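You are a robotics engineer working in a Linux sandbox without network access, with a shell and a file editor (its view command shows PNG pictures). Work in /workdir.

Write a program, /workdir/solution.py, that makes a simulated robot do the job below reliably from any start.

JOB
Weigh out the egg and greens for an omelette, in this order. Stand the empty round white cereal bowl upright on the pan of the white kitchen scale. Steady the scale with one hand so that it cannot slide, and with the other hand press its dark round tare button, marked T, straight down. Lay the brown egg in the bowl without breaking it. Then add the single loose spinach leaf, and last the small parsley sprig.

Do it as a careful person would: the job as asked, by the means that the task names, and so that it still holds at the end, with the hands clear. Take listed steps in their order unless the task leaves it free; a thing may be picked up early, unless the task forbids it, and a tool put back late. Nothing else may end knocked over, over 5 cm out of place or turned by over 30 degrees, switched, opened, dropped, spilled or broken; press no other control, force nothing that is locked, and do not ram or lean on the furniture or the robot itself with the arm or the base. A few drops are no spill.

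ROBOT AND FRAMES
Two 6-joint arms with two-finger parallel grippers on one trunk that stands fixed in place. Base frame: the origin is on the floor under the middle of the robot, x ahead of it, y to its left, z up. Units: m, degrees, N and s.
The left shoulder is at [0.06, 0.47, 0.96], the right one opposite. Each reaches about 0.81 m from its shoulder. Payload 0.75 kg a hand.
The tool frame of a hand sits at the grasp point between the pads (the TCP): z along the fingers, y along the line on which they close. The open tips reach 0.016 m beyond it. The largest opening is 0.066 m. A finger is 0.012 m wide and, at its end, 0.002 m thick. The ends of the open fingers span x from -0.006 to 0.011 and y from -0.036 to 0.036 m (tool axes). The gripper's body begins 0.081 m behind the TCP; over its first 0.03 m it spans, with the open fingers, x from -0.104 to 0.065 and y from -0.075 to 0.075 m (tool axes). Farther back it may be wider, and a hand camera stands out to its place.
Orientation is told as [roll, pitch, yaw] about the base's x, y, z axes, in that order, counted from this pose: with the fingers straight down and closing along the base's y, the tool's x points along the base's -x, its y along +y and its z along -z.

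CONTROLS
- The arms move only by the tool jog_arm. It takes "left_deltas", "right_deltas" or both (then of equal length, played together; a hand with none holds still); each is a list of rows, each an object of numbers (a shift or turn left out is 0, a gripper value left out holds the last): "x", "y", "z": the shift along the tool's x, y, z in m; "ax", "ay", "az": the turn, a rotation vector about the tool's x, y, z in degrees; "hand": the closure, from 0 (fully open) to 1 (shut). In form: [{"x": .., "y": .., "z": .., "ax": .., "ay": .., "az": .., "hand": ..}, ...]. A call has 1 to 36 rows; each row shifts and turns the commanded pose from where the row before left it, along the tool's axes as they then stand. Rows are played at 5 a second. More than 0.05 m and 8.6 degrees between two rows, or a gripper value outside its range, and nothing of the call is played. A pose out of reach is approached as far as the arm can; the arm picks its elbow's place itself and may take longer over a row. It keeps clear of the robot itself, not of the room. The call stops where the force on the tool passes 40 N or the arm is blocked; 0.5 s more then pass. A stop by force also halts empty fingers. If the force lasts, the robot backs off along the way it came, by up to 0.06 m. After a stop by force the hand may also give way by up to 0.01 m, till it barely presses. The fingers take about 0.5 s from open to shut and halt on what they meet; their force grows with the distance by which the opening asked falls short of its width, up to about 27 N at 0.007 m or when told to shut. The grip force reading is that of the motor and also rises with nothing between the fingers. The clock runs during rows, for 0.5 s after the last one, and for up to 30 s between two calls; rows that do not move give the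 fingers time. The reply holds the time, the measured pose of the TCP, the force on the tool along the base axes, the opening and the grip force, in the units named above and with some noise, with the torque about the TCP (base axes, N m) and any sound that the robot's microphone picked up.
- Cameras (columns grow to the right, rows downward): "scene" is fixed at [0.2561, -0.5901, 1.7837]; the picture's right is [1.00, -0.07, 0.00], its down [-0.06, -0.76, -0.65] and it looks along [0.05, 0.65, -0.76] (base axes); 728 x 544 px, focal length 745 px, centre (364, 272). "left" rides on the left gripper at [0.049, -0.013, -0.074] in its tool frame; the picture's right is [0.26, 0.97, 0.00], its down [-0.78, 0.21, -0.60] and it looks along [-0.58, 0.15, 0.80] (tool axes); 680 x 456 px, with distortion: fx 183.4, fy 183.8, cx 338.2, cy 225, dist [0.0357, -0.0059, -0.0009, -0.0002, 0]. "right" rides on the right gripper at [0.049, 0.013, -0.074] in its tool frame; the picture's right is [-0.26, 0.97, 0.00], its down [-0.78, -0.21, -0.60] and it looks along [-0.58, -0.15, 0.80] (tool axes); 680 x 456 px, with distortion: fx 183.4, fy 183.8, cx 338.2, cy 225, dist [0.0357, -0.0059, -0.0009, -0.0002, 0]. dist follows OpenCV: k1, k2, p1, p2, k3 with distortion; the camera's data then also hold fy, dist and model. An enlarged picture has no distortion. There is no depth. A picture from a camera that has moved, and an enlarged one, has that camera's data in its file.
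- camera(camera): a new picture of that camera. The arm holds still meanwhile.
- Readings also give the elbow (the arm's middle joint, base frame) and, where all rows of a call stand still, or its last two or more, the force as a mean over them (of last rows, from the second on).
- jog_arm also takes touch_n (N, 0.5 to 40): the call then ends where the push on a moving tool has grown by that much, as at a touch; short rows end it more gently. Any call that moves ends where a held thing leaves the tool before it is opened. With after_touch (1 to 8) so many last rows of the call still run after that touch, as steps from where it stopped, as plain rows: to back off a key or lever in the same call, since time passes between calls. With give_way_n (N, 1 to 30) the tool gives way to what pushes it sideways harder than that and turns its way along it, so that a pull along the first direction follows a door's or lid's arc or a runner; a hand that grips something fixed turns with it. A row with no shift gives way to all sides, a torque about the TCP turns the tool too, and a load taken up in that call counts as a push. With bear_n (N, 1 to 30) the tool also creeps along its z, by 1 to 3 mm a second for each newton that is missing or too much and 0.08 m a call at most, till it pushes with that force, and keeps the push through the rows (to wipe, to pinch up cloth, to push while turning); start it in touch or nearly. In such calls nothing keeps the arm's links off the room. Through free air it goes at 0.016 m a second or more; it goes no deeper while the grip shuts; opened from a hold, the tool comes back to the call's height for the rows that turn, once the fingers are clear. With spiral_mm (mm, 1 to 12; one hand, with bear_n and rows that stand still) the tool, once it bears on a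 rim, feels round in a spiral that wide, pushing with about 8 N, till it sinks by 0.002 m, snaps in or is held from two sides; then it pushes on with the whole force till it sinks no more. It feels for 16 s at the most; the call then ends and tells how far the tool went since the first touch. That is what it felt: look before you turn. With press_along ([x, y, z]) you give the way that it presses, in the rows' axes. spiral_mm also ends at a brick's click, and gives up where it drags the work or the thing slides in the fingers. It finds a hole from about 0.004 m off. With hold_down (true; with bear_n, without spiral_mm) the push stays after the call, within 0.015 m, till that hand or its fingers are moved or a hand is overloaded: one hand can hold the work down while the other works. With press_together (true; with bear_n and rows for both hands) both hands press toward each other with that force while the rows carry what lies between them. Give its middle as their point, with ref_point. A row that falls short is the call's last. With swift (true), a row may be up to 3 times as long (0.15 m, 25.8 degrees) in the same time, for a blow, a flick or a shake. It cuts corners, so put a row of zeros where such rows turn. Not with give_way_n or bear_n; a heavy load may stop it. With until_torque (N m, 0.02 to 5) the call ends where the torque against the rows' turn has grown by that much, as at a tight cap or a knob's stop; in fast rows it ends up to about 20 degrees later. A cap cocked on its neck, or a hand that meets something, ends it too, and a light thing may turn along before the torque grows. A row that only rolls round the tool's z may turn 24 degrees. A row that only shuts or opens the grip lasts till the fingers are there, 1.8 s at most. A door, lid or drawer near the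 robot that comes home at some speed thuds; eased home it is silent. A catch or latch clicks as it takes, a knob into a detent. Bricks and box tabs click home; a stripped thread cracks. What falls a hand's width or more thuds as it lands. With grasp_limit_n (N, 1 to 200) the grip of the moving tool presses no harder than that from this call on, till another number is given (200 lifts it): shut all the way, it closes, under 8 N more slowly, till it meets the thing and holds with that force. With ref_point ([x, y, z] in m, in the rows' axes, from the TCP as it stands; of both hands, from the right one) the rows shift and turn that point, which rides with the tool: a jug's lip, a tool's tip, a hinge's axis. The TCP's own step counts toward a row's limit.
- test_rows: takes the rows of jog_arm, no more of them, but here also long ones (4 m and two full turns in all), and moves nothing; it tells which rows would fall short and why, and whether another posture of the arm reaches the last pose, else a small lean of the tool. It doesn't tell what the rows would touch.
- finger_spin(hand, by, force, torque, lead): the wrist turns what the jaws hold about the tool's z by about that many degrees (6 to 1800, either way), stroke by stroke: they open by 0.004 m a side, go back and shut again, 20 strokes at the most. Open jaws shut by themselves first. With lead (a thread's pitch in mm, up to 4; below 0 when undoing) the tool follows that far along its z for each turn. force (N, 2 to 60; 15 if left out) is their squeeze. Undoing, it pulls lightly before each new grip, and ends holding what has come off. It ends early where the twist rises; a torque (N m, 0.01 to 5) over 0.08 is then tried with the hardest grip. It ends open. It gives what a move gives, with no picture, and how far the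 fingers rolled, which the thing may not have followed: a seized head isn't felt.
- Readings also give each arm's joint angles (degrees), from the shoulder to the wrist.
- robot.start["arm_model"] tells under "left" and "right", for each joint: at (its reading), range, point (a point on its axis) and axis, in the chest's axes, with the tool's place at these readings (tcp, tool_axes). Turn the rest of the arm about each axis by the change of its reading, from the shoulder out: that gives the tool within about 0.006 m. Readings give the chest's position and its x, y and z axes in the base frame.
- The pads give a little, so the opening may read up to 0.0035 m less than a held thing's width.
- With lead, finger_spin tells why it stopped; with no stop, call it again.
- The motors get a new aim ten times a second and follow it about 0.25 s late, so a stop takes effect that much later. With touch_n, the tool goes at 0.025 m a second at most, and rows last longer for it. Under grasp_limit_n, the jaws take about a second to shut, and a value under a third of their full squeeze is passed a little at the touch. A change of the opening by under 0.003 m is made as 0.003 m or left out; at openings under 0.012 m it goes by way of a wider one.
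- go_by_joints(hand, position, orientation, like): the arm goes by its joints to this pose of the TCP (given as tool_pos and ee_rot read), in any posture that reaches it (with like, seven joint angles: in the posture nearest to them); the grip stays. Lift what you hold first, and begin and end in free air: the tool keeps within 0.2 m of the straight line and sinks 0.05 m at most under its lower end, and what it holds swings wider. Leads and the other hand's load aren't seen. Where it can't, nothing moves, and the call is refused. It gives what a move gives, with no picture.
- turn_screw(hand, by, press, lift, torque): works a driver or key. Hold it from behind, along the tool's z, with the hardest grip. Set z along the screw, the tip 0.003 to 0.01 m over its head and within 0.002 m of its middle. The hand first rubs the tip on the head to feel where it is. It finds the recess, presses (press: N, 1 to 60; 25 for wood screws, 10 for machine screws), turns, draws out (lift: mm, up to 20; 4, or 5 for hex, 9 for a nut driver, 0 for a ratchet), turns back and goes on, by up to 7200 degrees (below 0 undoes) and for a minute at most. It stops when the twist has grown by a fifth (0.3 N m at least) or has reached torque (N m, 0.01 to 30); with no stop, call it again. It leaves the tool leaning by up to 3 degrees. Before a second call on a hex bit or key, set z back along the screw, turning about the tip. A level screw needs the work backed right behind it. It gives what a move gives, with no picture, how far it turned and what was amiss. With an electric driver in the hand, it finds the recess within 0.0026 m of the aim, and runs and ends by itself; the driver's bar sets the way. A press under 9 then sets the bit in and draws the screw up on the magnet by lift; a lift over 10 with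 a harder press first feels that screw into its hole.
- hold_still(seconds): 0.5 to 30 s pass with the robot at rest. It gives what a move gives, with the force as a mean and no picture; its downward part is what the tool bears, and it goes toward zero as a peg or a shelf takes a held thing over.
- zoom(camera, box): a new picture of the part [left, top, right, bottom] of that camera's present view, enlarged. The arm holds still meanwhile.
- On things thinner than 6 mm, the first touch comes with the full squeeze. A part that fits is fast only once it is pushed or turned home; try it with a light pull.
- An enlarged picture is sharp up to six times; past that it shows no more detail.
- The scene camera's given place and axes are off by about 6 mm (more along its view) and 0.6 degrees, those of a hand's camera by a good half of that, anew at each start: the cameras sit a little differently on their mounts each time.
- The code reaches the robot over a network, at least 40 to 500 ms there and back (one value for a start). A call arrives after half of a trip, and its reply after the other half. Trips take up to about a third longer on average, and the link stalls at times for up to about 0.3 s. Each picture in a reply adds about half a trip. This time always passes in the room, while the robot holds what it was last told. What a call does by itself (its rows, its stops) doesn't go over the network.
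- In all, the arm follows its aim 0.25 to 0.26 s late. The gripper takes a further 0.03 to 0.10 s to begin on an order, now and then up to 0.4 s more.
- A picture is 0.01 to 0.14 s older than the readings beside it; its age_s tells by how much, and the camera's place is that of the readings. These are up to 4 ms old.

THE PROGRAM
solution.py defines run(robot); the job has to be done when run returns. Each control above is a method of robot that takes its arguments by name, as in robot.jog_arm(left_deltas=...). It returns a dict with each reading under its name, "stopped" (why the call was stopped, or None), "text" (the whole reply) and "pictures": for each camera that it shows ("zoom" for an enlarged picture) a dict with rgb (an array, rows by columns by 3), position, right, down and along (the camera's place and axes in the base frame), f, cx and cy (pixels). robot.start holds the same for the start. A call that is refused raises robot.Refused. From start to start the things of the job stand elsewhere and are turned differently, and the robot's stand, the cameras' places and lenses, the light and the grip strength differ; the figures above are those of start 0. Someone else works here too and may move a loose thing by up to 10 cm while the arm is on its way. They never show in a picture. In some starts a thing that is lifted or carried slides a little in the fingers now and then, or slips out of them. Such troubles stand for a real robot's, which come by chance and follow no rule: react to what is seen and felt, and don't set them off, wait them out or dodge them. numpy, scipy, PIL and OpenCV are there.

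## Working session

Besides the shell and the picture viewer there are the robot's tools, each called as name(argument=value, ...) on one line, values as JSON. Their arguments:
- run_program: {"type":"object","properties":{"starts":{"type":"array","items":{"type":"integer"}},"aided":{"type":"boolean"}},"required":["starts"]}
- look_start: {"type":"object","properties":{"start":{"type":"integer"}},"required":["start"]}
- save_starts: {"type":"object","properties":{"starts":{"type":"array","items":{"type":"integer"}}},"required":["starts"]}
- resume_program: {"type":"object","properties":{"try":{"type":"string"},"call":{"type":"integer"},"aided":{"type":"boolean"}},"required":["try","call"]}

Start 0 reads:
time: 0.0
left_tool_pos: [0.3075, 0.2838, 1.1555]
left_ee_rot: [0.3, 0.4, 0.0]
left_wrist_force: [0.0, 0.3, -0.7]
left_ft_torque: [0.01, -0.05, 0.0]
left_opening: 0.0661
left_grasp_force: 0.1
left_joint angles: [36.9, -6.4, 0.0, 78.9, 0.1, 108.1, 36.9]
left_elbow: [0.08, 0.4551, 1.2651]
right_tool_pos: [0.3006, -0.4703, 1.1581]
right_ee_rot: [-0.1, 0.4, -0.2]
right_wrist_force: [0.0, 0.7, 1.4]
right_ft_torque: [-0.01, 0.01, -0.01]
right_opening: 0.0661
right_grasp_force: 0.0
right_joint angles: [0.0, -19.2, 0.0, 90.7, -0.1, 108.9, 0.2]
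right_elbow: [0.0181, -0.4702, 1.2629]
chest position: [-0.0, -0.0, 0.9599]
chest axes: [[1.0, 0.0, 0.0], [0.0, 1.0, 0.0], [0.0, 0.0, 1.0]]
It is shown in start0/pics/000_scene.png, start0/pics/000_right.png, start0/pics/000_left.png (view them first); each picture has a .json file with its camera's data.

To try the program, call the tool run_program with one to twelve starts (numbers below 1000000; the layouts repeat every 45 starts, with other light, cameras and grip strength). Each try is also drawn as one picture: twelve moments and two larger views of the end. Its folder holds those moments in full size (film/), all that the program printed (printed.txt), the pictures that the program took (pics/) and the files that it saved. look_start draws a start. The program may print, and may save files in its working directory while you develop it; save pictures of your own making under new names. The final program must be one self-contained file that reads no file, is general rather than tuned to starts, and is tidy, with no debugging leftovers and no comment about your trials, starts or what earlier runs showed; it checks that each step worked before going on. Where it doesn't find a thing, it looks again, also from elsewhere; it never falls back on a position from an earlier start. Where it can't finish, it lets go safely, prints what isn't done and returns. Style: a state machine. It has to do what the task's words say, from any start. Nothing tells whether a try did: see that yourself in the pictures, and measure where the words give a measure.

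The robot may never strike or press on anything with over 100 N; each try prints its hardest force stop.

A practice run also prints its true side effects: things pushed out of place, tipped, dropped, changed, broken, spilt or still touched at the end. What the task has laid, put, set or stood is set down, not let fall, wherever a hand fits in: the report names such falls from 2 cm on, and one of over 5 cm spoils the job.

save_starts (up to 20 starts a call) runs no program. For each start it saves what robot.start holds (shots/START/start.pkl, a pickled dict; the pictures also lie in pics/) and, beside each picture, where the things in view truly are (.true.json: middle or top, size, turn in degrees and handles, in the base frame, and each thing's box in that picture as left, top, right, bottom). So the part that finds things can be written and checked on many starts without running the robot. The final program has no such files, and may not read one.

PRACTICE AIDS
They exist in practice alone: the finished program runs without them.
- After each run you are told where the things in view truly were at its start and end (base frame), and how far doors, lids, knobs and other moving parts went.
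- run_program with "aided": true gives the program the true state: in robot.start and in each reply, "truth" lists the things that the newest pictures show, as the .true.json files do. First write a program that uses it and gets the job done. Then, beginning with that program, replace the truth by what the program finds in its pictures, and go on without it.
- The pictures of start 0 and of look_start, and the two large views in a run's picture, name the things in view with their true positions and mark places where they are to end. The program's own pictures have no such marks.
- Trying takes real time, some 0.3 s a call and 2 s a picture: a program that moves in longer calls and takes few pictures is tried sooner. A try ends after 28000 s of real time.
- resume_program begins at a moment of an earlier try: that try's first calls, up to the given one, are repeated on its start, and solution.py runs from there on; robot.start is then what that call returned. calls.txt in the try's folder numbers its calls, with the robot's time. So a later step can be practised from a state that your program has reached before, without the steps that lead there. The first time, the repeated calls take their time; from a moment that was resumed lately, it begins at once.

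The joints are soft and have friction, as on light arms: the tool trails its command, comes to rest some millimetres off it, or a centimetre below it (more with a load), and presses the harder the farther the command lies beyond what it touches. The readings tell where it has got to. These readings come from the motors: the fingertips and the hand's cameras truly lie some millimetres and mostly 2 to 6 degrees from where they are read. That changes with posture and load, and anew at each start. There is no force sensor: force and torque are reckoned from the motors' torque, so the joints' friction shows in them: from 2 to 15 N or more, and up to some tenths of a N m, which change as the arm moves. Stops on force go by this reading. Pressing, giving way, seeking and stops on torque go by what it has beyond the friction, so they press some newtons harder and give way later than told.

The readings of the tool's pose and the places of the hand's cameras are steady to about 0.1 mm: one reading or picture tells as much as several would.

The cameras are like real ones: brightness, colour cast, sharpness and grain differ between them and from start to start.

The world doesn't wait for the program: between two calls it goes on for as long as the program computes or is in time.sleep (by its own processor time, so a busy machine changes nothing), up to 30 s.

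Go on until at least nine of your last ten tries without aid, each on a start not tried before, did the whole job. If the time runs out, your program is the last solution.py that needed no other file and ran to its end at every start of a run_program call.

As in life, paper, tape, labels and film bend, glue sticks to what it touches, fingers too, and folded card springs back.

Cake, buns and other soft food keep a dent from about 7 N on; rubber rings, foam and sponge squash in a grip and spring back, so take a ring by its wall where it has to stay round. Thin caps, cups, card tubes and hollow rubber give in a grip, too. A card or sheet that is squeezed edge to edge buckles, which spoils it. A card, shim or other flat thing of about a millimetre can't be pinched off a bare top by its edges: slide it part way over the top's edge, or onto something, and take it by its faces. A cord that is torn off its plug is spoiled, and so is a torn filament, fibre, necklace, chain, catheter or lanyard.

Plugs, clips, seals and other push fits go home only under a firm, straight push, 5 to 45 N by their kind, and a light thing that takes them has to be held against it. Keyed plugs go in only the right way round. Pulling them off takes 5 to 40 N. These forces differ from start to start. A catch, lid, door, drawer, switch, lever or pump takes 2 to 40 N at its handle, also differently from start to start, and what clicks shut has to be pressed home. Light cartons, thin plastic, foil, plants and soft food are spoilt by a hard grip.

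```bash
cd /workdir; ls -laR . | head -50; cat start0/pics/*.json; nproc; free -g; python3 -c "import cv2, numpy, scipy; print(cv2.__version__, numpy.__version__, scipy.__version__)"; pip list 2>/dev/null
```

```text
.:
total 16
drwxr-xr-x  4 agent agent 4096 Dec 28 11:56 .
drwxr-xr-x 22 root  root  4096 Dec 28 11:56 ..
drwxr-xr-x  2 agent agent 4096 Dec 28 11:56 pics
drwxr-xr-x  3 agent agent 4096 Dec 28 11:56 start0

./pics:
total 8
drwxr-xr-x 2 agent agent 4096 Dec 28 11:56 .
drwxr-xr-x 4 agent agent 4096 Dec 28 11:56 ..

./start0:
total 12
drwxr-xr-x 3 agent agent 4096 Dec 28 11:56 .
drwxr-xr-x 4 agent agent 4096 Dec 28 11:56 ..
drwxr-xr-x 2 agent agent 4096 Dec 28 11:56 pics

./start0/pics:
total 1240
drwxr-xr-x 2 agent agent   4096 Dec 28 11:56 .
drwxr-xr-x 3 agent agent   4096 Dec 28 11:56 ..
-rw-r--r-- 1 agent agent    277 Jan  1  1970 000_left.json
-rw-r--r-- 1 agent agent 334933 Jan  1  1970 000_left.png
-rw-r--r-- 1 agent agent    280 Jan  1  1970 000_right.json
-rw-r--r-- 1 agent agent 372080 Jan  1  1970 000_right.png
-rw-r--r-- 1 agent agent    197 Jan  1  1970 000_scene.json
-rw-r--r-- 1 agent agent 538151 Jan  1  1970 000_scene.png
{"position": [0.2592, 0.2709, 1.2294], "right": [-0.2552, 0.9668, 0.006], "down": [0.7804, 0.2023, 0.5916], "along": [0.5709, 0.1556, -0.8062], "f": 183.4, "cx": 338.2, "cy": 225.0, "fy": 183.8, "dist": [0.0357, -0.0059, -0.0009, -0.0002, 0], "model": "radial", "age_s": 0.028}{"position": [0.253, -0.4568, 1.2326], "right": [0.2611, 0.9653, -0.0032], "down": [0.7784, -0.2086, 0.5922], "along": [0.5709, -0.1571, -0.8059], "f": 183.4, "cx": 338.2, "cy": 225.0, "fy": 183.8, "dist": [0.0357, -0.0059, -0.0009, -0.0002, 0], "model": "radial", "age_s": 0.015}{"position": [0.2561, -0.5901, 1.7837], "right": [0.9973, -0.0729, 0.0], "down":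 [-0.0552, -0.7553, -0.653], "along": [0.0476, 0.6513, -0.7573], "f": 744.7, "cx": 364.0, "cy": 272.0, "age_s": 0.03}2
               total        used        free      shared  buff/cache   available
Mem:               3           0           3           0           0           3
Swap:              0           0           0
4.12.0 2.3.5 1.16.1
```

View /workdir/start0/pics/000_scene.png

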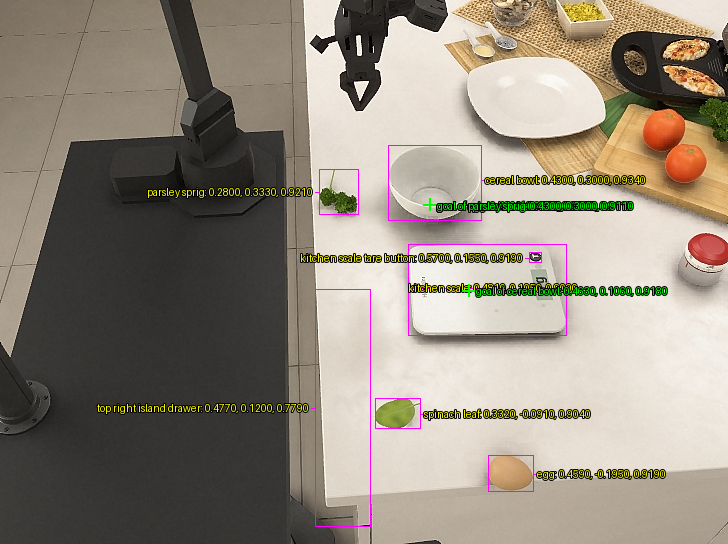

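View /workdir/start0/pics/000_right.png

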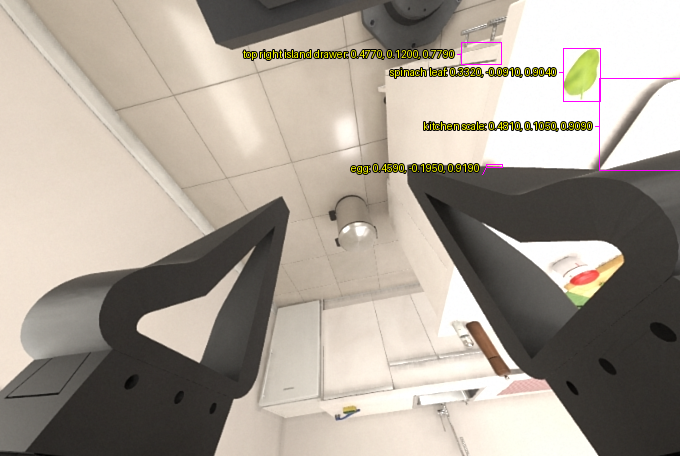

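View /workdir/start0/pics/000_left.png

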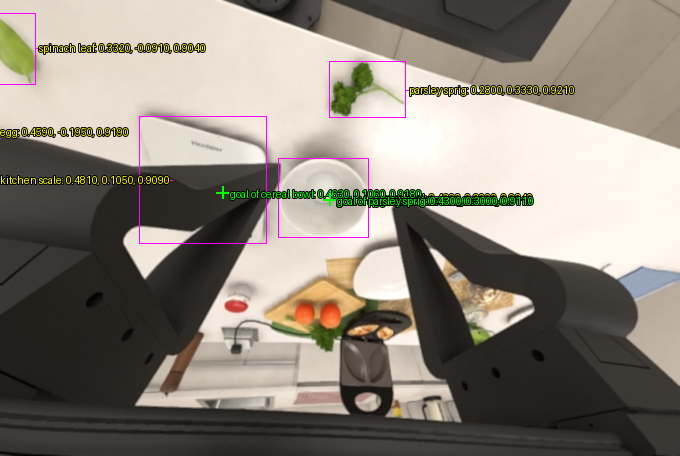

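save_starts(starts=[0,1,2,3,4,5,6,7,8,9,10,11,12,13,14,15,16,17,18,19])

```text
shots/0: start.pkl, pics/000_scene.true.json, pics/000_right.true.json, pics/000_left.true.json
shots/1: start.pkl, pics/000_scene.true.json, pics/000_right.true.json, pics/000_left.true.json
shots/2: start.pkl, pics/000_scene.true.json, pics/000_right.true.json, pics/000_left.true.json
shots/3: start.pkl, pics/000_scene.true.json, pics/000_right.true.json, pics/000_left.true.json
shots/4: start.pkl, pics/000_scene.true.json, pics/000_right.true.json, pics/000_left.true.json
shots/5: start.pkl, pics/000_scene.true.json, pics/000_right.true.json, pics/000_left.true.json
shots/6: start.pkl, pics/000_scene.true.json, pics/000_right.true.json, pics/000_left.true.json
shots/7: start.pkl, pics/000_scene.true.json, pics/000_right.true.json, pics/000_left.true.json
shots/8: start.pkl, pics/000_scene.true.json, pics/000_right.true.json, pics/000_left.true.json
shots/9: start.pkl, pics/000_scene.true.json, pics/000_right.true.json, pics/000_left.true.json
shots/10: start.pkl, pics/000_scene.true.json, pics/000_right.true.json, pics/000_left.true.json
shots/11: start.pkl, pics/000_scene.true.json, pics/000_right.true.json, pics/000_left.true.json
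shots/12: start.pkl, pics/000_scene.true.json, pics/000_right.true.json, pics/000_left.true.json
shots/13: start.pkl, pics/000_scene.true.json, pics/000_right.true.json, pics/000_left.true.json
shots/14: start.pkl, pics/000_scene.true.json, pics/000_right.true.json, pics/000_left.true.json
shots/15: start.pkl, pics/000_scene.true.json, pics/000_right.true.json, pics/000_left.true.json
shots/16: start.pkl, pics/000_scene.true.json, pics/000_right.true.json, pics/000_left.true.json
shots/17: start.pkl, pics/000_scene.true.json, pics/000_right.true.json, pics/000_left.true.json
shots/18: start.pkl, pics/000_scene.true.json, pics/000_right.true.json, pics/000_left.true.json
shots/19: start.pkl, pics/000_scene.true.json, pics/000_right.true.json, pics/000_left.true.json
```

```bash
cd /workdir; ls -R shots/0; cat shots/0/pics/000_scene.true.json; echo; python3 -c "
import pickle
d=pickle.load(open('shots/0/start.pkl','rb'))
for k,v in d.items():
    if k=='pictures':
        for c,p in v.items(): print(c,{a:(b if a!='rgb' else b.shape) for a,b in p.items()})
    else: print(k,repr(v))
"
```

```text
shots/0:
pics
start.pkl

shots/0/pics:
000_left.json
000_left.png
000_left.true.json
000_right.json
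000_right.png
000_right.true.json
000_scene.json
000_scene.png
000_scene.true.json
{"time_s": 0.0, "things": [{"name": "cereal bowl", "centre": [0.43, 0.3, 0.934], "size": [0.15, 0.148, 0.068], "yaw": -90.0, "tilt": 0, "foot_top_z": [0.9, 0.968], "box": [388, 145, 481, 220]}, {"name": "kitchen scale pan", "top": [0.463, 0.106, 0.918], "size": [0.146, 0.14], "yaw": 87.0}, {"name": "kitchen scale", "centre": [0.481, 0.105, 0.909], "size": [0.17, 0.22, 0.018], "yaw": 87.0, "tilt": 0, "foot_top_z": [0.9, 0.918], "box": [408, 244, 566, 335]}, {"name": "kitchen scale tare button", "centre": [0.57, 0.155, 0.919], "handles": [[0.57, 0.155, 0.921]], "moves": "slides", "axis": [0.0, 0.0, -1.0], "now": -0.0, "shut_open": [0.0, 0.002], "box": [529, 252, 541, 262]}, {"name": "egg", "centre": [0.459, -0.195, 0.919], "size": [0.042, 0.042, 0.055], "yaw": 72.0, "tilt": 98, "foot_top_z": [0.888, 0.95], "box": [488, 455, 533, 491]}, {"name": "spinach leaf", "centre": [0.332, -0.091, 0.904], "size": [0.063, 0.042, 0.008], "yaw": -164.0, "tilt": 10, "foot_top_z": [0.894, 0.913], "box": [375, 398, 420, 428]}, {"name": "parsley sprig", "centre": [0.28, 0.333, 0.921], "size": [0.092, 0.075, 0.038], "yaw": 66.0, "tilt": 21, "foot_top_z": [0.882, 0.959], "box": [319, 169, 358, 214]}, {"name": "top right island drawer", "centre": [0.477, 0.12, 0.779], "handles": [[0.232, 0.12, 0.797]], "moves": "slides", "axis": [-1.0, 0.0, 0.0], "now": 0.0, "shut_open": [0.0, 0.475], "box": [315, 289, 370, 526]}]}
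stopped None
text 'time: 0.0\nleft_tool_pos: [0.3075, 0.2838, 1.1555]\nleft_ee_rot: [0.3, 0.4, 0.0]\nleft_wrist_force: [0.0, 0.3, -0.7]\nleft_ft_torque: [0.01, -0.05, 0.0]\nleft_opening: 0.0661\nleft_grasp_force: 0.1\nleft_joint angles: [36.9, -6.4, 0.0, 78.9, 0.1, 108.1, 36.9]\nleft_elbow: [0.08, 0.4551, 1.2651]\nright_tool_pos: [0.3006, -0.4703, 1.1581]\nright_ee_rot: [-0.1, 0.4, -0.2]\nright_wrist_force: [0.0, 0.7, 1.4]\nright_ft_torque: [-0.01, 0.01, -0.01]\nright_opening: 0.0661\nright_grasp_force: 0.0\nright_joint angles: [0.0, -19.2, 0.0, 90.7, -0.1, 108.9, 0.2]\nright_elbow: [0.0181, -0.4702, 1.2629]\nchest position: [-0.0, -0.0, 0.9599]\nchest axes: [[1.0, 0.0, 0.0], [0.0, 1.0, 0.0], [0.0, 0.0, 1.0]]'
time 0.0
left_tool_pos [0.3075, 0.2838, 1.1555]
left_ee_rot [0.3, 0.4, 0.0]
left_wrist_force [0.0, 0.3, -0.7]
left_ft_torque [0.01, -0.05, 0.0]
left_opening 0.0661
left_grasp_force 0.1
left_joint angles [36.9, -6.4, 0.0, 78.9, 0.1, 108.1, 36.9]
left_elbow [0.08, 0.4551, 1.2651]
right_tool_pos [0.3006, -0.4703, 1.1581]
right_ee_rot [-0.1, 0.4, -0.2]
right_wrist_force [0.0, 0.7, 1.4]
right_ft_torque [-0.01, 0.01, -0.01]
right_opening 0.0661
right_grasp_force 0.0
right_joint angles [0.0, -19.2, 0.0, 90.7, -0.1, 108.9, 0.2]
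right_elbow [0.0181, -0.4702, 1.2629]
chest position [-0.0, -0.0, 0.9599]
chest axes [[1.0, 0.0, 0.0], [0.0, 1.0, 0.0], [0.0, 0.0, 1.0]]
scene {'position': array([ 0.2561, -0.5901,  1.7837]), 'right': array([ 0.9973, -0.0729,  0.    ]), 'down': array([-0.0552, -0.7553, -0.653 ]), 'along': array([ 0.0476,  0.6513, -0.7573]), 'f': 744.7, 'cx': 364.0, 'cy': 272.0, 'age_s': 0.03, 'rgb': (544, 728, 3)}
right {'position': array([ 0.253 , -0.4568,  1.2326]), 'right': array([ 0.2611,  0.9653, -0.0032]), 'down': array([ 0.7784, -0.2086,  0.5922]), 'along': array([ 0.5709, -0.1571, -0.8059]), 'f': 183.4, 'cx': 338.2, 'cy': 225.0, 'fy': 183.8, 'dist': array([ 0.0357, -0.0059, -0.0009, -0.0002,  0.    ]), 'model': 'radial', 'age_s': 0.015, 'rgb': (456, 680, 3)}
left {'position': array([0.2592, 0.2709, 1.2294]), 'right': array([-0.2552,  0.9668,  0.006 ]), 'down': array([0.7804, 0.2023, 0.5916]), 'along': array([ 0.5709,  0.1556, -0.8062]), 'f': 183.4, 'cx': 338.2, 'cy': 225.0, 'fy': 183.8, 'dist': array([ 0.0357, -0.0059, -0.0009, -0.0002,  0.    ]), 'model': 'radial', 'age_s': 0.028, 'rgb': (456, 680, 3)}
arm_model {'left': {'at': [36.88, -6.44, 0.0, 78.87, 0.08, 108.11, 36.87], 'range': [[-175.0, 175.0], [-104.0, 70.0], [0.0, 0.0], [2.0, 178.0], [-175.0, 175.0], [-105.0, 126.0], [-175.0, 175.0]], 'point': [[0.06, 0.47, -0.048], [0.06, 0.47, 0.0], [0.06, 0.47, 0.0], [0.0804, 0.4547, 0.3048], [0.2329, 0.3402, 0.3652], [0.3092, 0.283, 0.3953], [0.3083, 0.2835, 0.2906]], 'axis': [[0.0, 0.0, -1.0], [0.6002, 0.7999, 0.0], [0.0, 0.0, 0.0], [0.6002, 0.7999, 0.0], [-0.7625, 0.5722, -0.3019], [0.6005, 0.7996, -0.0013], [0.0083, -0.0046, 1.0]], 'slides': [False, False, False, False, False, False, False], 'tcp': [0.3076, 0.2839, 0.1956], 'tool_axes': [[-1.0, -0.0001, 0.0075], [-0.0001, 1.0, 0.0046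], [-0.0075, 0.0046, -1.0]]}, 'right': {'at': [0.02, -19.21, 0.0, 90.73, -0.07, 108.9, 0.2], 'range': [[-175.0, 175.0], [-104.0, 70.0], [0.0, 0.0], [2.0, 178.0], [-175.0, 175.0], [-105.0, 126.0], [-175.0, 175.0]], 'point': [[0.06, -0.47, -0.0481], [0.06, -0.47, 0.0], [0.06, -0.47, 0.0], [0.0175, -0.47, 0.3029], [0.2072, -0.4699, 0.3663], [0.302, -0.4699, 0.398], [0.3013, -0.47, 0.2933]], 'axis': [[0.0, 0.0, 1.0], [-0.0004, 1.0, 0.0], [0.0, 0.0, 0.0], [-0.0004, 1.0, 0.0], [0.9484, 0.0003, 0.3171], [0.0001, 1.0, -0.0012], [-0.0072, -0.0012, -1.0]], 'slides': [False, False, False, False, False, False, False], 'tcp': [0.3007, -0.4702, 0.1983], 'tool_axes': [[-1.0, 0.0043, 0.0064], [0.0043, 1.0, -0.0012], [-0.0064, -0.0012, -1.0]]}}
```

save_starts(starts=[20,21,22,23,24,25,26,27,28,29,30,31,32,33,34,35,36,37,38,39])

```text
shots/20: start.pkl, pics/000_scene.true.json, pics/000_right.true.json, pics/000_left.true.json
shots/21: start.pkl, pics/000_scene.true.json, pics/000_right.true.json, pics/000_left.true.json
shots/22: start.pkl, pics/000_scene.true.json, pics/000_right.true.json, pics/000_left.true.json
shots/23: start.pkl, pics/000_scene.true.json, pics/000_right.true.json, pics/000_left.true.json
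shots/24: start.pkl, pics/000_scene.true.json, pics/000_right.true.json, pics/000_left.true.json
shots/25: start.pkl, pics/000_scene.true.json, pics/000_right.true.json, pics/000_left.true.json
shots/26: start.pkl, pics/000_scene.true.json, pics/000_right.true.json, pics/000_left.true.json
shots/27: start.pkl, pics/000_scene.true.json, pics/000_right.true.json, pics/000_left.true.json
shots/28: start.pkl, pics/000_scene.true.json, pics/000_right.true.json, pics/000_left.true.json
shots/29: start.pkl, pics/000_scene.true.json, pics/000_right.true.json, pics/000_left.true.json
shots/30: start.pkl, pics/000_scene.true.json, pics/000_right.true.json, pics/000_left.true.json
shots/31: start.pkl, pics/000_scene.true.json, pics/000_right.true.json, pics/000_left.true.json
shots/32: start.pkl, pics/000_scene.true.json, pics/000_right.true.json, pics/000_left.true.json
shots/33: start.pkl, pics/000_scene.true.json, pics/000_right.true.json, pics/000_left.true.json
shots/34: start.pkl, pics/000_scene.true.json, pics/000_right.true.json, pics/000_left.true.json
shots/35: start.pkl, pics/000_scene.true.json, pics/000_right.true.json, pics/000_left.true.json
shots/36: start.pkl, pics/000_scene.true.json, pics/000_right.true.json, pics/000_left.true.json
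shots/37: start.pkl, pics/000_scene.true.json, pics/000_right.true.json, pics/000_left.true.json
shots/38: start.pkl, pics/000_scene.true.json, pics/000_right.true.json, pics/000_left.true.json
shots/39: start.pkl, pics/000_scene.true.json, pics/000_right.true.json, pics/000_left.true.json
```

save_starts(starts=[40,41,42,43,44,45,46,47,48,49,50,51,52,53,54,55,56,57,58,59])

```text
shots/40: start.pkl, pics/000_scene.true.json, pics/000_right.true.json, pics/000_left.true.json
shots/41: start.pkl, pics/000_scene.true.json, pics/000_right.true.json, pics/000_left.true.json
shots/42: start.pkl, pics/000_scene.true.json, pics/000_right.true.json, pics/000_left.true.json
shots/43: start.pkl, pics/000_scene.true.json, pics/000_right.true.json, pics/000_left.true.json
shots/44: start.pkl, pics/000_scene.true.json, pics/000_right.true.json, pics/000_left.true.json
shots/45: start.pkl, pics/000_scene.true.json, pics/000_right.true.json, pics/000_left.true.json
shots/46: start.pkl, pics/000_scene.true.json, pics/000_right.true.json, pics/000_left.true.json
shots/47: start.pkl, pics/000_scene.true.json, pics/000_right.true.json, pics/000_left.true.json
shots/48: start.pkl, pics/000_scene.true.json, pics/000_right.true.json, pics/000_left.true.json
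shots/49: start.pkl, pics/000_scene.true.json, pics/000_right.true.json, pics/000_left.true.json
shots/50: start.pkl, pics/000_scene.true.json, pics/000_right.true.json, pics/000_left.true.json
shots/51: start.pkl, pics/000_scene.true.json, pics/000_right.true.json, pics/000_left.true.json
shots/52: start.pkl, pics/000_scene.true.json, pics/000_right.true.json, pics/000_left.true.json
shots/53: start.pkl, pics/000_scene.true.json, pics/000_right.true.json, pics/000_left.true.json
shots/54: start.pkl, pics/000_scene.true.json, pics/000_right.true.json, pics/000_left.true.json
shots/55: start.pkl, pics/000_scene.true.json, pics/000_right.true.json, pics/000_left.true.json
shots/56: start.pkl, pics/000_scene.true.json, pics/000_right.true.json, pics/000_left.true.json
shots/57: start.pkl, pics/000_scene.true.json, pics/000_right.true.json, pics/000_left.true.json
shots/58: start.pkl, pics/000_scene.true.json, pics/000_right.true.json, pics/000_left.true.json
shots/59: start.pkl, pics/000_scene.true.json, pics/000_right.true.json, pics/000_left.true.json
```

```bash
cd /workdir; mkdir -p dev; cat > dev/tab.py <<'E'
import json,pickle,numpy as np,cv2
for s in range(60):
    d=pickle.load(open(f'shots/{s}/start.pkl','rb'))
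    T={}
    for c in ['left','right','scene']:
        for t in json.load(open(f'shots/{s}/pics/000_{c}.true.json'))['things']: T[t['name']]=t
    sc=[t['name'] for t in json.load(open(f'shots/{s}/pics/000_scene.true.json'))['things']]
    def f(n):
        t=T.get(n)
        if not t: return 'NONE'
        c=t.get('centre',t.get('top'))
        return ('' if n in sc else '!')+f"{c[0]:.3f},{c[1]:.3f},{c[2]:.3f}"+(f" y{t['yaw']:.0f}" if 'yaw' in t else '')
    print(s,'|'.join(f(n) for n in ['cereal bowl','kitchen scale','kitchen scale tare button','egg','spinach leaf','parsley sprig']))
E
python3 dev/tab.py
cat > dev/mont.py <<'E'
import pickle,numpy as np,cv2,sys
for k in range(5):
    ims=[]
    for s in range(k*9,k*9+9):
        d=pickle.load(open(f'shots/{s}/start.pkl','rb'))
        im=d['pictures']['scene']['rgb'][:,:,::-1].copy()
        cv2.putText(im,str(s),(5,30),0,1,(0,255,255),2)
        ims.append(im)
    M=np.vstack([np.hstack(ims[i*3:i*3+3]) for i in range(3)])
    cv2.imwrite(f'pics/m{k}.png',M)
E
python3 dev/mont.py
```

```text
0 0.430,0.300,0.934 y-90|0.481,0.105,0.909 y87|0.570,0.155,0.919|0.459,-0.195,0.919 y72|0.332,-0.091,0.904 y-164|0.280,0.333,0.921 y66
1 0.424,0.247,0.934 y-85|0.478,0.016,0.909 y-133|0.378,0.034,0.919|0.442,-0.151,0.919 y153|0.291,-0.237,0.904 y-170|0.280,0.133,0.921 y92
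2 0.420,0.281,0.934 y-94|0.450,-0.010,0.909 y-90|0.364,-0.065,0.919|0.392,-0.115,0.919 y-98|0.257,-0.265,0.904 y69|0.272,0.047,0.921 y-100
3 0.361,0.276,0.934 y-88|0.465,-0.004,0.909 y1|0.522,-0.089,0.919|0.518,-0.227,0.919 y-180|0.257,-0.143,0.904 y112|0.292,0.057,0.921 y114
4 0.430,0.200,0.934 y-90|0.441,0.004,0.909 y-91|0.354,-0.050,0.919|0.441,-0.146,0.919 y-98|0.294,-0.184,0.904 y23|0.262,0.209,0.921 y12
5 0.433,0.142,0.934 y-8|0.441,-0.065,0.909 y-91|0.354,-0.119,0.919|0.425,-0.261,0.919 y-101|0.327,-0.252,0.904 y106|0.286,0.120,0.921 y-67
6 0.417,0.344,0.934 y1|0.469,0.101,0.909 y93|0.552,0.160,0.919|0.422,-0.044,0.919 y178|0.269,-0.109,0.904 y16|0.271,0.308,0.921 y-72
7 0.359,0.380,0.934 y10|0.442,0.013,0.909 y91|0.527,0.069,0.919|0.423,-0.131,0.919 y-50|0.264,-0.144,0.904 y-45|0.392,0.201,0.921 y-32
8 0.312,0.237,0.934 y106|0.450,-0.060,0.909 y-90|0.364,-0.115,0.919|0.550,-0.242,0.919 y147|0.305,-0.309,0.904 y-173|0.276,-0.023,0.921 y-85
9 0.394,0.254,0.934 y-56|0.500,-0.060,0.909 y-90|0.414,-0.115,0.919|0.469,-0.254,0.919 y-112|0.479,-0.221,0.904 y105|0.324,0.065,0.921 y107
10 0.430,0.150,0.934 y-90|0.450,-0.060,0.909 y-90|0.364,-0.115,0.919|0.284,-0.315,0.919 y-34|0.276,-0.090,0.904 y-111|0.283,0.164,0.921 y136
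11 0.480,0.200,0.934 y-90|0.498,-0.023,0.909 y89|0.585,0.030,0.919|0.517,-0.150,0.919 y-132|0.319,-0.173,0.904 y-128|0.344,0.259,0.921 y86
12 0.426,0.329,0.934 y23|0.546,0.067,0.909 y-91|0.459,0.013,0.919|0.504,-0.144,0.919 y-146|0.361,-0.159,0.904 y55|0.370,0.102,0.921 y-112
13 0.450,0.202,0.934 y-7|0.471,-0.030,0.909 y180|0.416,0.056,0.919|0.299,-0.203,0.919 y-22|0.318,-0.077,0.904 y-102|0.296,0.261,0.921 y171
14 0.357,0.302,0.934 y-149|0.458,0.008,0.909 y-90|0.372,-0.048,0.919|0.401,-0.177,0.919 y-111|0.427,-0.144,0.904 y70|0.297,0.131,0.921 y-89
15 0.481,0.144,0.934 y-73|0.517,-0.074,0.909 y-103|0.421,-0.108,0.919|0.511,-0.246,0.919 y112|0.313,-0.157,0.904 y14|0.327,0.107,0.921 y-117
16 0.478,0.307,0.934 y89|0.508,0.074,0.909 y162|0.482,0.173,0.919|0.542,-0.167,0.919 y112|0.331,-0.203,0.904 y-81|0.318,0.173,0.921 y75
17 0.480,0.250,0.934 y-90|0.388,0.057,0.909 y-82|0.310,-0.009,0.919|0.524,-0.130,0.919 y79|0.419,-0.101,0.904 y-65|0.313,0.259,0.921 y63
18 0.403,0.340,0.934 y-25|0.498,0.082,0.909 y-165|0.423,0.151,0.919|0.371,-0.271,0.919 y2|0.290,-0.185,0.904 y-166|0.270,0.052,0.921 y-175
19 0.366,0.208,0.934 y-148|0.450,-0.110,0.909 y-90|0.364,-0.165,0.919|0.405,-0.225,0.919 y-142|0.272,-0.188,0.904 y-36|0.265,-0.030,0.921 y84
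20 0.430,0.100,0.934 y-90|0.492,-0.131,0.909 y94|0.574,-0.070,0.919|0.385,-0.334,0.919 y11|0.257,-0.294,0.904 y120|0.279,0.009,0.921 y166
21 0.417,0.177,0.934 y-91|0.450,-0.010,0.909 y-90|0.364,-0.065,0.919|0.464,-0.194,0.919 y75|0.373,-0.231,0.904 y-57|0.277,0.156,0.921 y84
22 0.399,0.290,0.934 y19|0.494,-0.044,0.909 y-83|0.415,-0.109,0.919|0.420,-0.207,0.919 y-132|0.298,-0.116,0.904 y63|0.284,0.008,0.921 y-4
23 0.420,0.209,0.934 y3|0.451,-0.094,0.909 y75|0.548,-0.063,0.919|0.414,-0.285,0.919 y113|0.259,-0.180,0.904 y-2|0.278,0.183,0.921 y84
24 0.424,0.237,0.934 y2|0.450,0.040,0.909 y-90|0.364,-0.015,0.919|0.406,-0.132,0.919 y-60|0.289,-0.186,0.904 y17|0.268,0.238,0.921 y-10
25 0.469,0.254,0.934 y89|0.522,-0.054,0.909 y-176|0.461,0.028,0.919|0.482,-0.309,0.919 y10|0.333,-0.195,0.904 y130|0.323,0.177,0.921 y172
26 0.404,0.268,0.934 y-68|0.543,-0.068,0.909 y4|0.604,-0.150,0.919|0.501,-0.327,0.919 y54|0.316,-0.216,0.904 y76|0.336,0.059,0.921 y124
27 0.480,0.250,0.934 y-90|0.500,0.040,0.909 y-90|0.414,-0.015,0.919|0.404,-0.185,0.919 y-12|0.342,-0.109,0.904 y123|0.311,0.238,0.921 y73
28 0.430,0.150,0.934 y-90|0.450,-0.060,0.909 y-90|0.364,-0.115,0.919|0.492,-0.292,0.919 y148|0.370,-0.213,0.904 y-67|0.283,0.113,0.921 y1
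29 0.430,0.150,0.934 y-90|0.475,-0.062,0.909 y-9|0.516,-0.156,0.919|0.454,-0.282,0.919 y-5|0.287,-0.110,0.904 y67|0.281,0.205,0.921 y-111
30 0.419,0.146,0.934 y-167|0.496,-0.070,0.909 y103|0.568,0.002,0.919|0.358,-0.305,0.919 y-107|0.271,-0.278,0.904 y126|0.252,0.070,0.920 y91
31 0.512,0.190,0.934 y-84|0.594,-0.120,0.909 y93|0.677,-0.060,0.919|0.382,-0.253,0.919 y-66|0.512,-0.369,0.904 y134|0.375,-0.017,0.921 y148
32 0.337,0.166,0.934 y162|0.478,-0.116,0.909 y-175|0.416,-0.035,0.919|0.391,-0.247,0.919 y-79|0.286,-0.285,0.904 y107|0.266,-0.048,0.921 y105
33 0.439,0.377,0.934 y23|0.529,0.039,0.909 y95|0.610,0.101,0.919|0.466,-0.187,0.919 y-53|0.334,-0.215,0.904 y-112|0.311,0.182,0.921 y108
34 0.437,0.317,0.934 y-90|0.516,0.043,0.909 y98|0.594,0.109,0.919|0.551,-0.239,0.919 y110|0.325,-0.164,0.904 y6|0.330,0.174,0.921 y-72
35 0.430,0.200,0.934 y-90|0.359,-0.027,0.909 y94|0.440,0.035,0.919|0.504,-0.264,0.919 y80|0.381,-0.199,0.904 y54|0.282,0.182,0.921 y121
36 0.490,0.176,0.934 y103|0.588,-0.126,0.909 y-102|0.492,-0.162,0.919|0.586,-0.251,0.919 y-172|0.456,-0.322,0.904 y-43|0.373,-0.014,0.921 y74
37 0.419,0.251,0.934 y94|0.458,-0.044,0.909 y-90|0.372,-0.099,0.919|0.470,-0.216,0.919 y-116|0.257,-0.156,0.904 y132|0.270,0.266,0.921 y72
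38 0.474,0.174,0.934 y176|0.383,-0.084,0.909 y180|0.328,0.002,0.919|0.496,-0.306,0.919 y132|0.368,-0.314,0.904 y-82|0.337,0.107,0.921 y-74
39 0.480,0.250,0.934 y-90|0.530,-0.031,0.909 y-91|0.443,-0.084,0.919|0.463,-0.160,0.919 y-74|0.346,-0.103,0.904 y42|0.332,0.259,0.921 y83
40 0.430,0.200,0.934 y-90|0.458,-0.025,0.909 y177|0.407,0.064,0.919|0.439,-0.176,0.919 y-174|0.312,-0.194,0.904 y-143|0.269,0.106,0.921 y66
41 0.320,0.293,0.934 y-173|0.484,0.012,0.909 y78|0.580,0.048,0.919|0.526,-0.206,0.919 y168|0.271,-0.178,0.904 y117|0.273,0.038,0.921 y-77
42 0.430,0.250,0.934 y-90|0.493,0.066,0.909 y-86|0.412,0.004,0.919|0.519,-0.212,0.919 y102|0.316,-0.177,0.904 y-75|0.274,0.235,0.921 y9
43 0.456,0.245,0.934 y178|0.500,-0.060,0.909 y-90|0.414,-0.115,0.919|0.560,-0.310,0.919 y73|0.323,-0.266,0.904 y-25|0.396,0.084,0.921 y90
44 0.480,0.250,0.934 y-90|0.496,0.007,0.909 y101|0.570,0.078,0.919|0.503,-0.200,0.919 y45|0.317,-0.133,0.904 y113|0.329,0.220,0.921 y-44
45 0.430,0.300,0.934 y-90|0.481,0.105,0.909 y87|0.570,0.155,0.919|0.459,-0.195,0.919 y72|0.332,-0.091,0.904 y-164|0.280,0.333,0.921 y66
46 0.424,0.247,0.934 y-85|0.478,0.016,0.909 y-133|0.378,0.034,0.919|0.442,-0.151,0.919 y153|0.291,-0.237,0.904 y-170|0.280,0.133,0.921 y92
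47 0.420,0.281,0.934 y-94|0.450,-0.010,0.909 y-90|0.364,-0.065,0.919|0.392,-0.115,0.919 y-98|0.257,-0.265,0.904 y69|0.272,0.047,0.921 y-100
48 0.361,0.276,0.934 y-88|0.465,-0.004,0.909 y1|0.522,-0.089,0.919|0.518,-0.227,0.919 y-180|0.257,-0.143,0.904 y112|0.292,0.057,0.921 y114
49 0.430,0.200,0.934 y-90|0.441,0.004,0.909 y-91|0.354,-0.050,0.919|0.441,-0.146,0.919 y-98|0.294,-0.184,0.904 y23|0.262,0.209,0.921 y12
50 0.433,0.142,0.934 y-8|0.441,-0.065,0.909 y-91|0.354,-0.119,0.919|0.425,-0.261,0.919 y-101|0.328,-0.252,0.904 y107|0.286,0.120,0.921 y-67
51 0.417,0.344,0.934 y1|0.469,0.101,0.909 y93|0.552,0.160,0.919|0.422,-0.044,0.919 y178|0.269,-0.109,0.904 y16|0.271,0.308,0.921 y-72
52 0.359,0.380,0.934 y10|0.442,0.013,0.909 y91|0.527,0.069,0.919|0.423,-0.131,0.919 y-50|0.264,-0.144,0.904 y-45|0.392,0.201,0.921 y-32
53 0.312,0.237,0.934 y106|0.450,-0.060,0.909 y-90|0.364,-0.115,0.919|0.550,-0.242,0.919 y147|0.305,-0.309,0.904 y-173|0.276,-0.024,0.921 y-85
54 0.394,0.254,0.934 y-56|0.500,-0.060,0.909 y-90|0.414,-0.115,0.919|0.469,-0.254,0.919 y-112|0.479,-0.221,0.904 y105|0.324,0.065,0.921 y107
55 0.430,0.150,0.934 y-90|0.450,-0.060,0.909 y-90|0.364,-0.115,0.919|0.284,-0.315,0.919 y-34|0.276,-0.090,0.904 y-111|0.283,0.164,0.921 y136
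56 0.480,0.200,0.934 y-90|0.498,-0.023,0.909 y89|0.585,0.030,0.919|0.517,-0.150,0.919 y-132|0.319,-0.173,0.904 y-128|0.344,0.259,0.921 y86
57 0.426,0.329,0.934 y23|0.546,0.067,0.909 y-91|0.459,0.013,0.919|0.504,-0.144,0.919 y-146|0.361,-0.159,0.904 y55|0.370,0.102,0.921 y-112
58 0.450,0.202,0.934 y-7|0.471,-0.030,0.909 y180|0.416,0.056,0.919|0.299,-0.203,0.919 y-22|0.318,-0.078,0.904 y-102|0.296,0.261,0.921 y171
59 0.357,0.302,0.934 y-149|0.458,0.008,0.909 y-90|0.372,-0.048,0.919|0.401,-0.177,0.919 y-111|0.427,-0.144,0.904 y70|0.297,0.131,0.921 y-89
```

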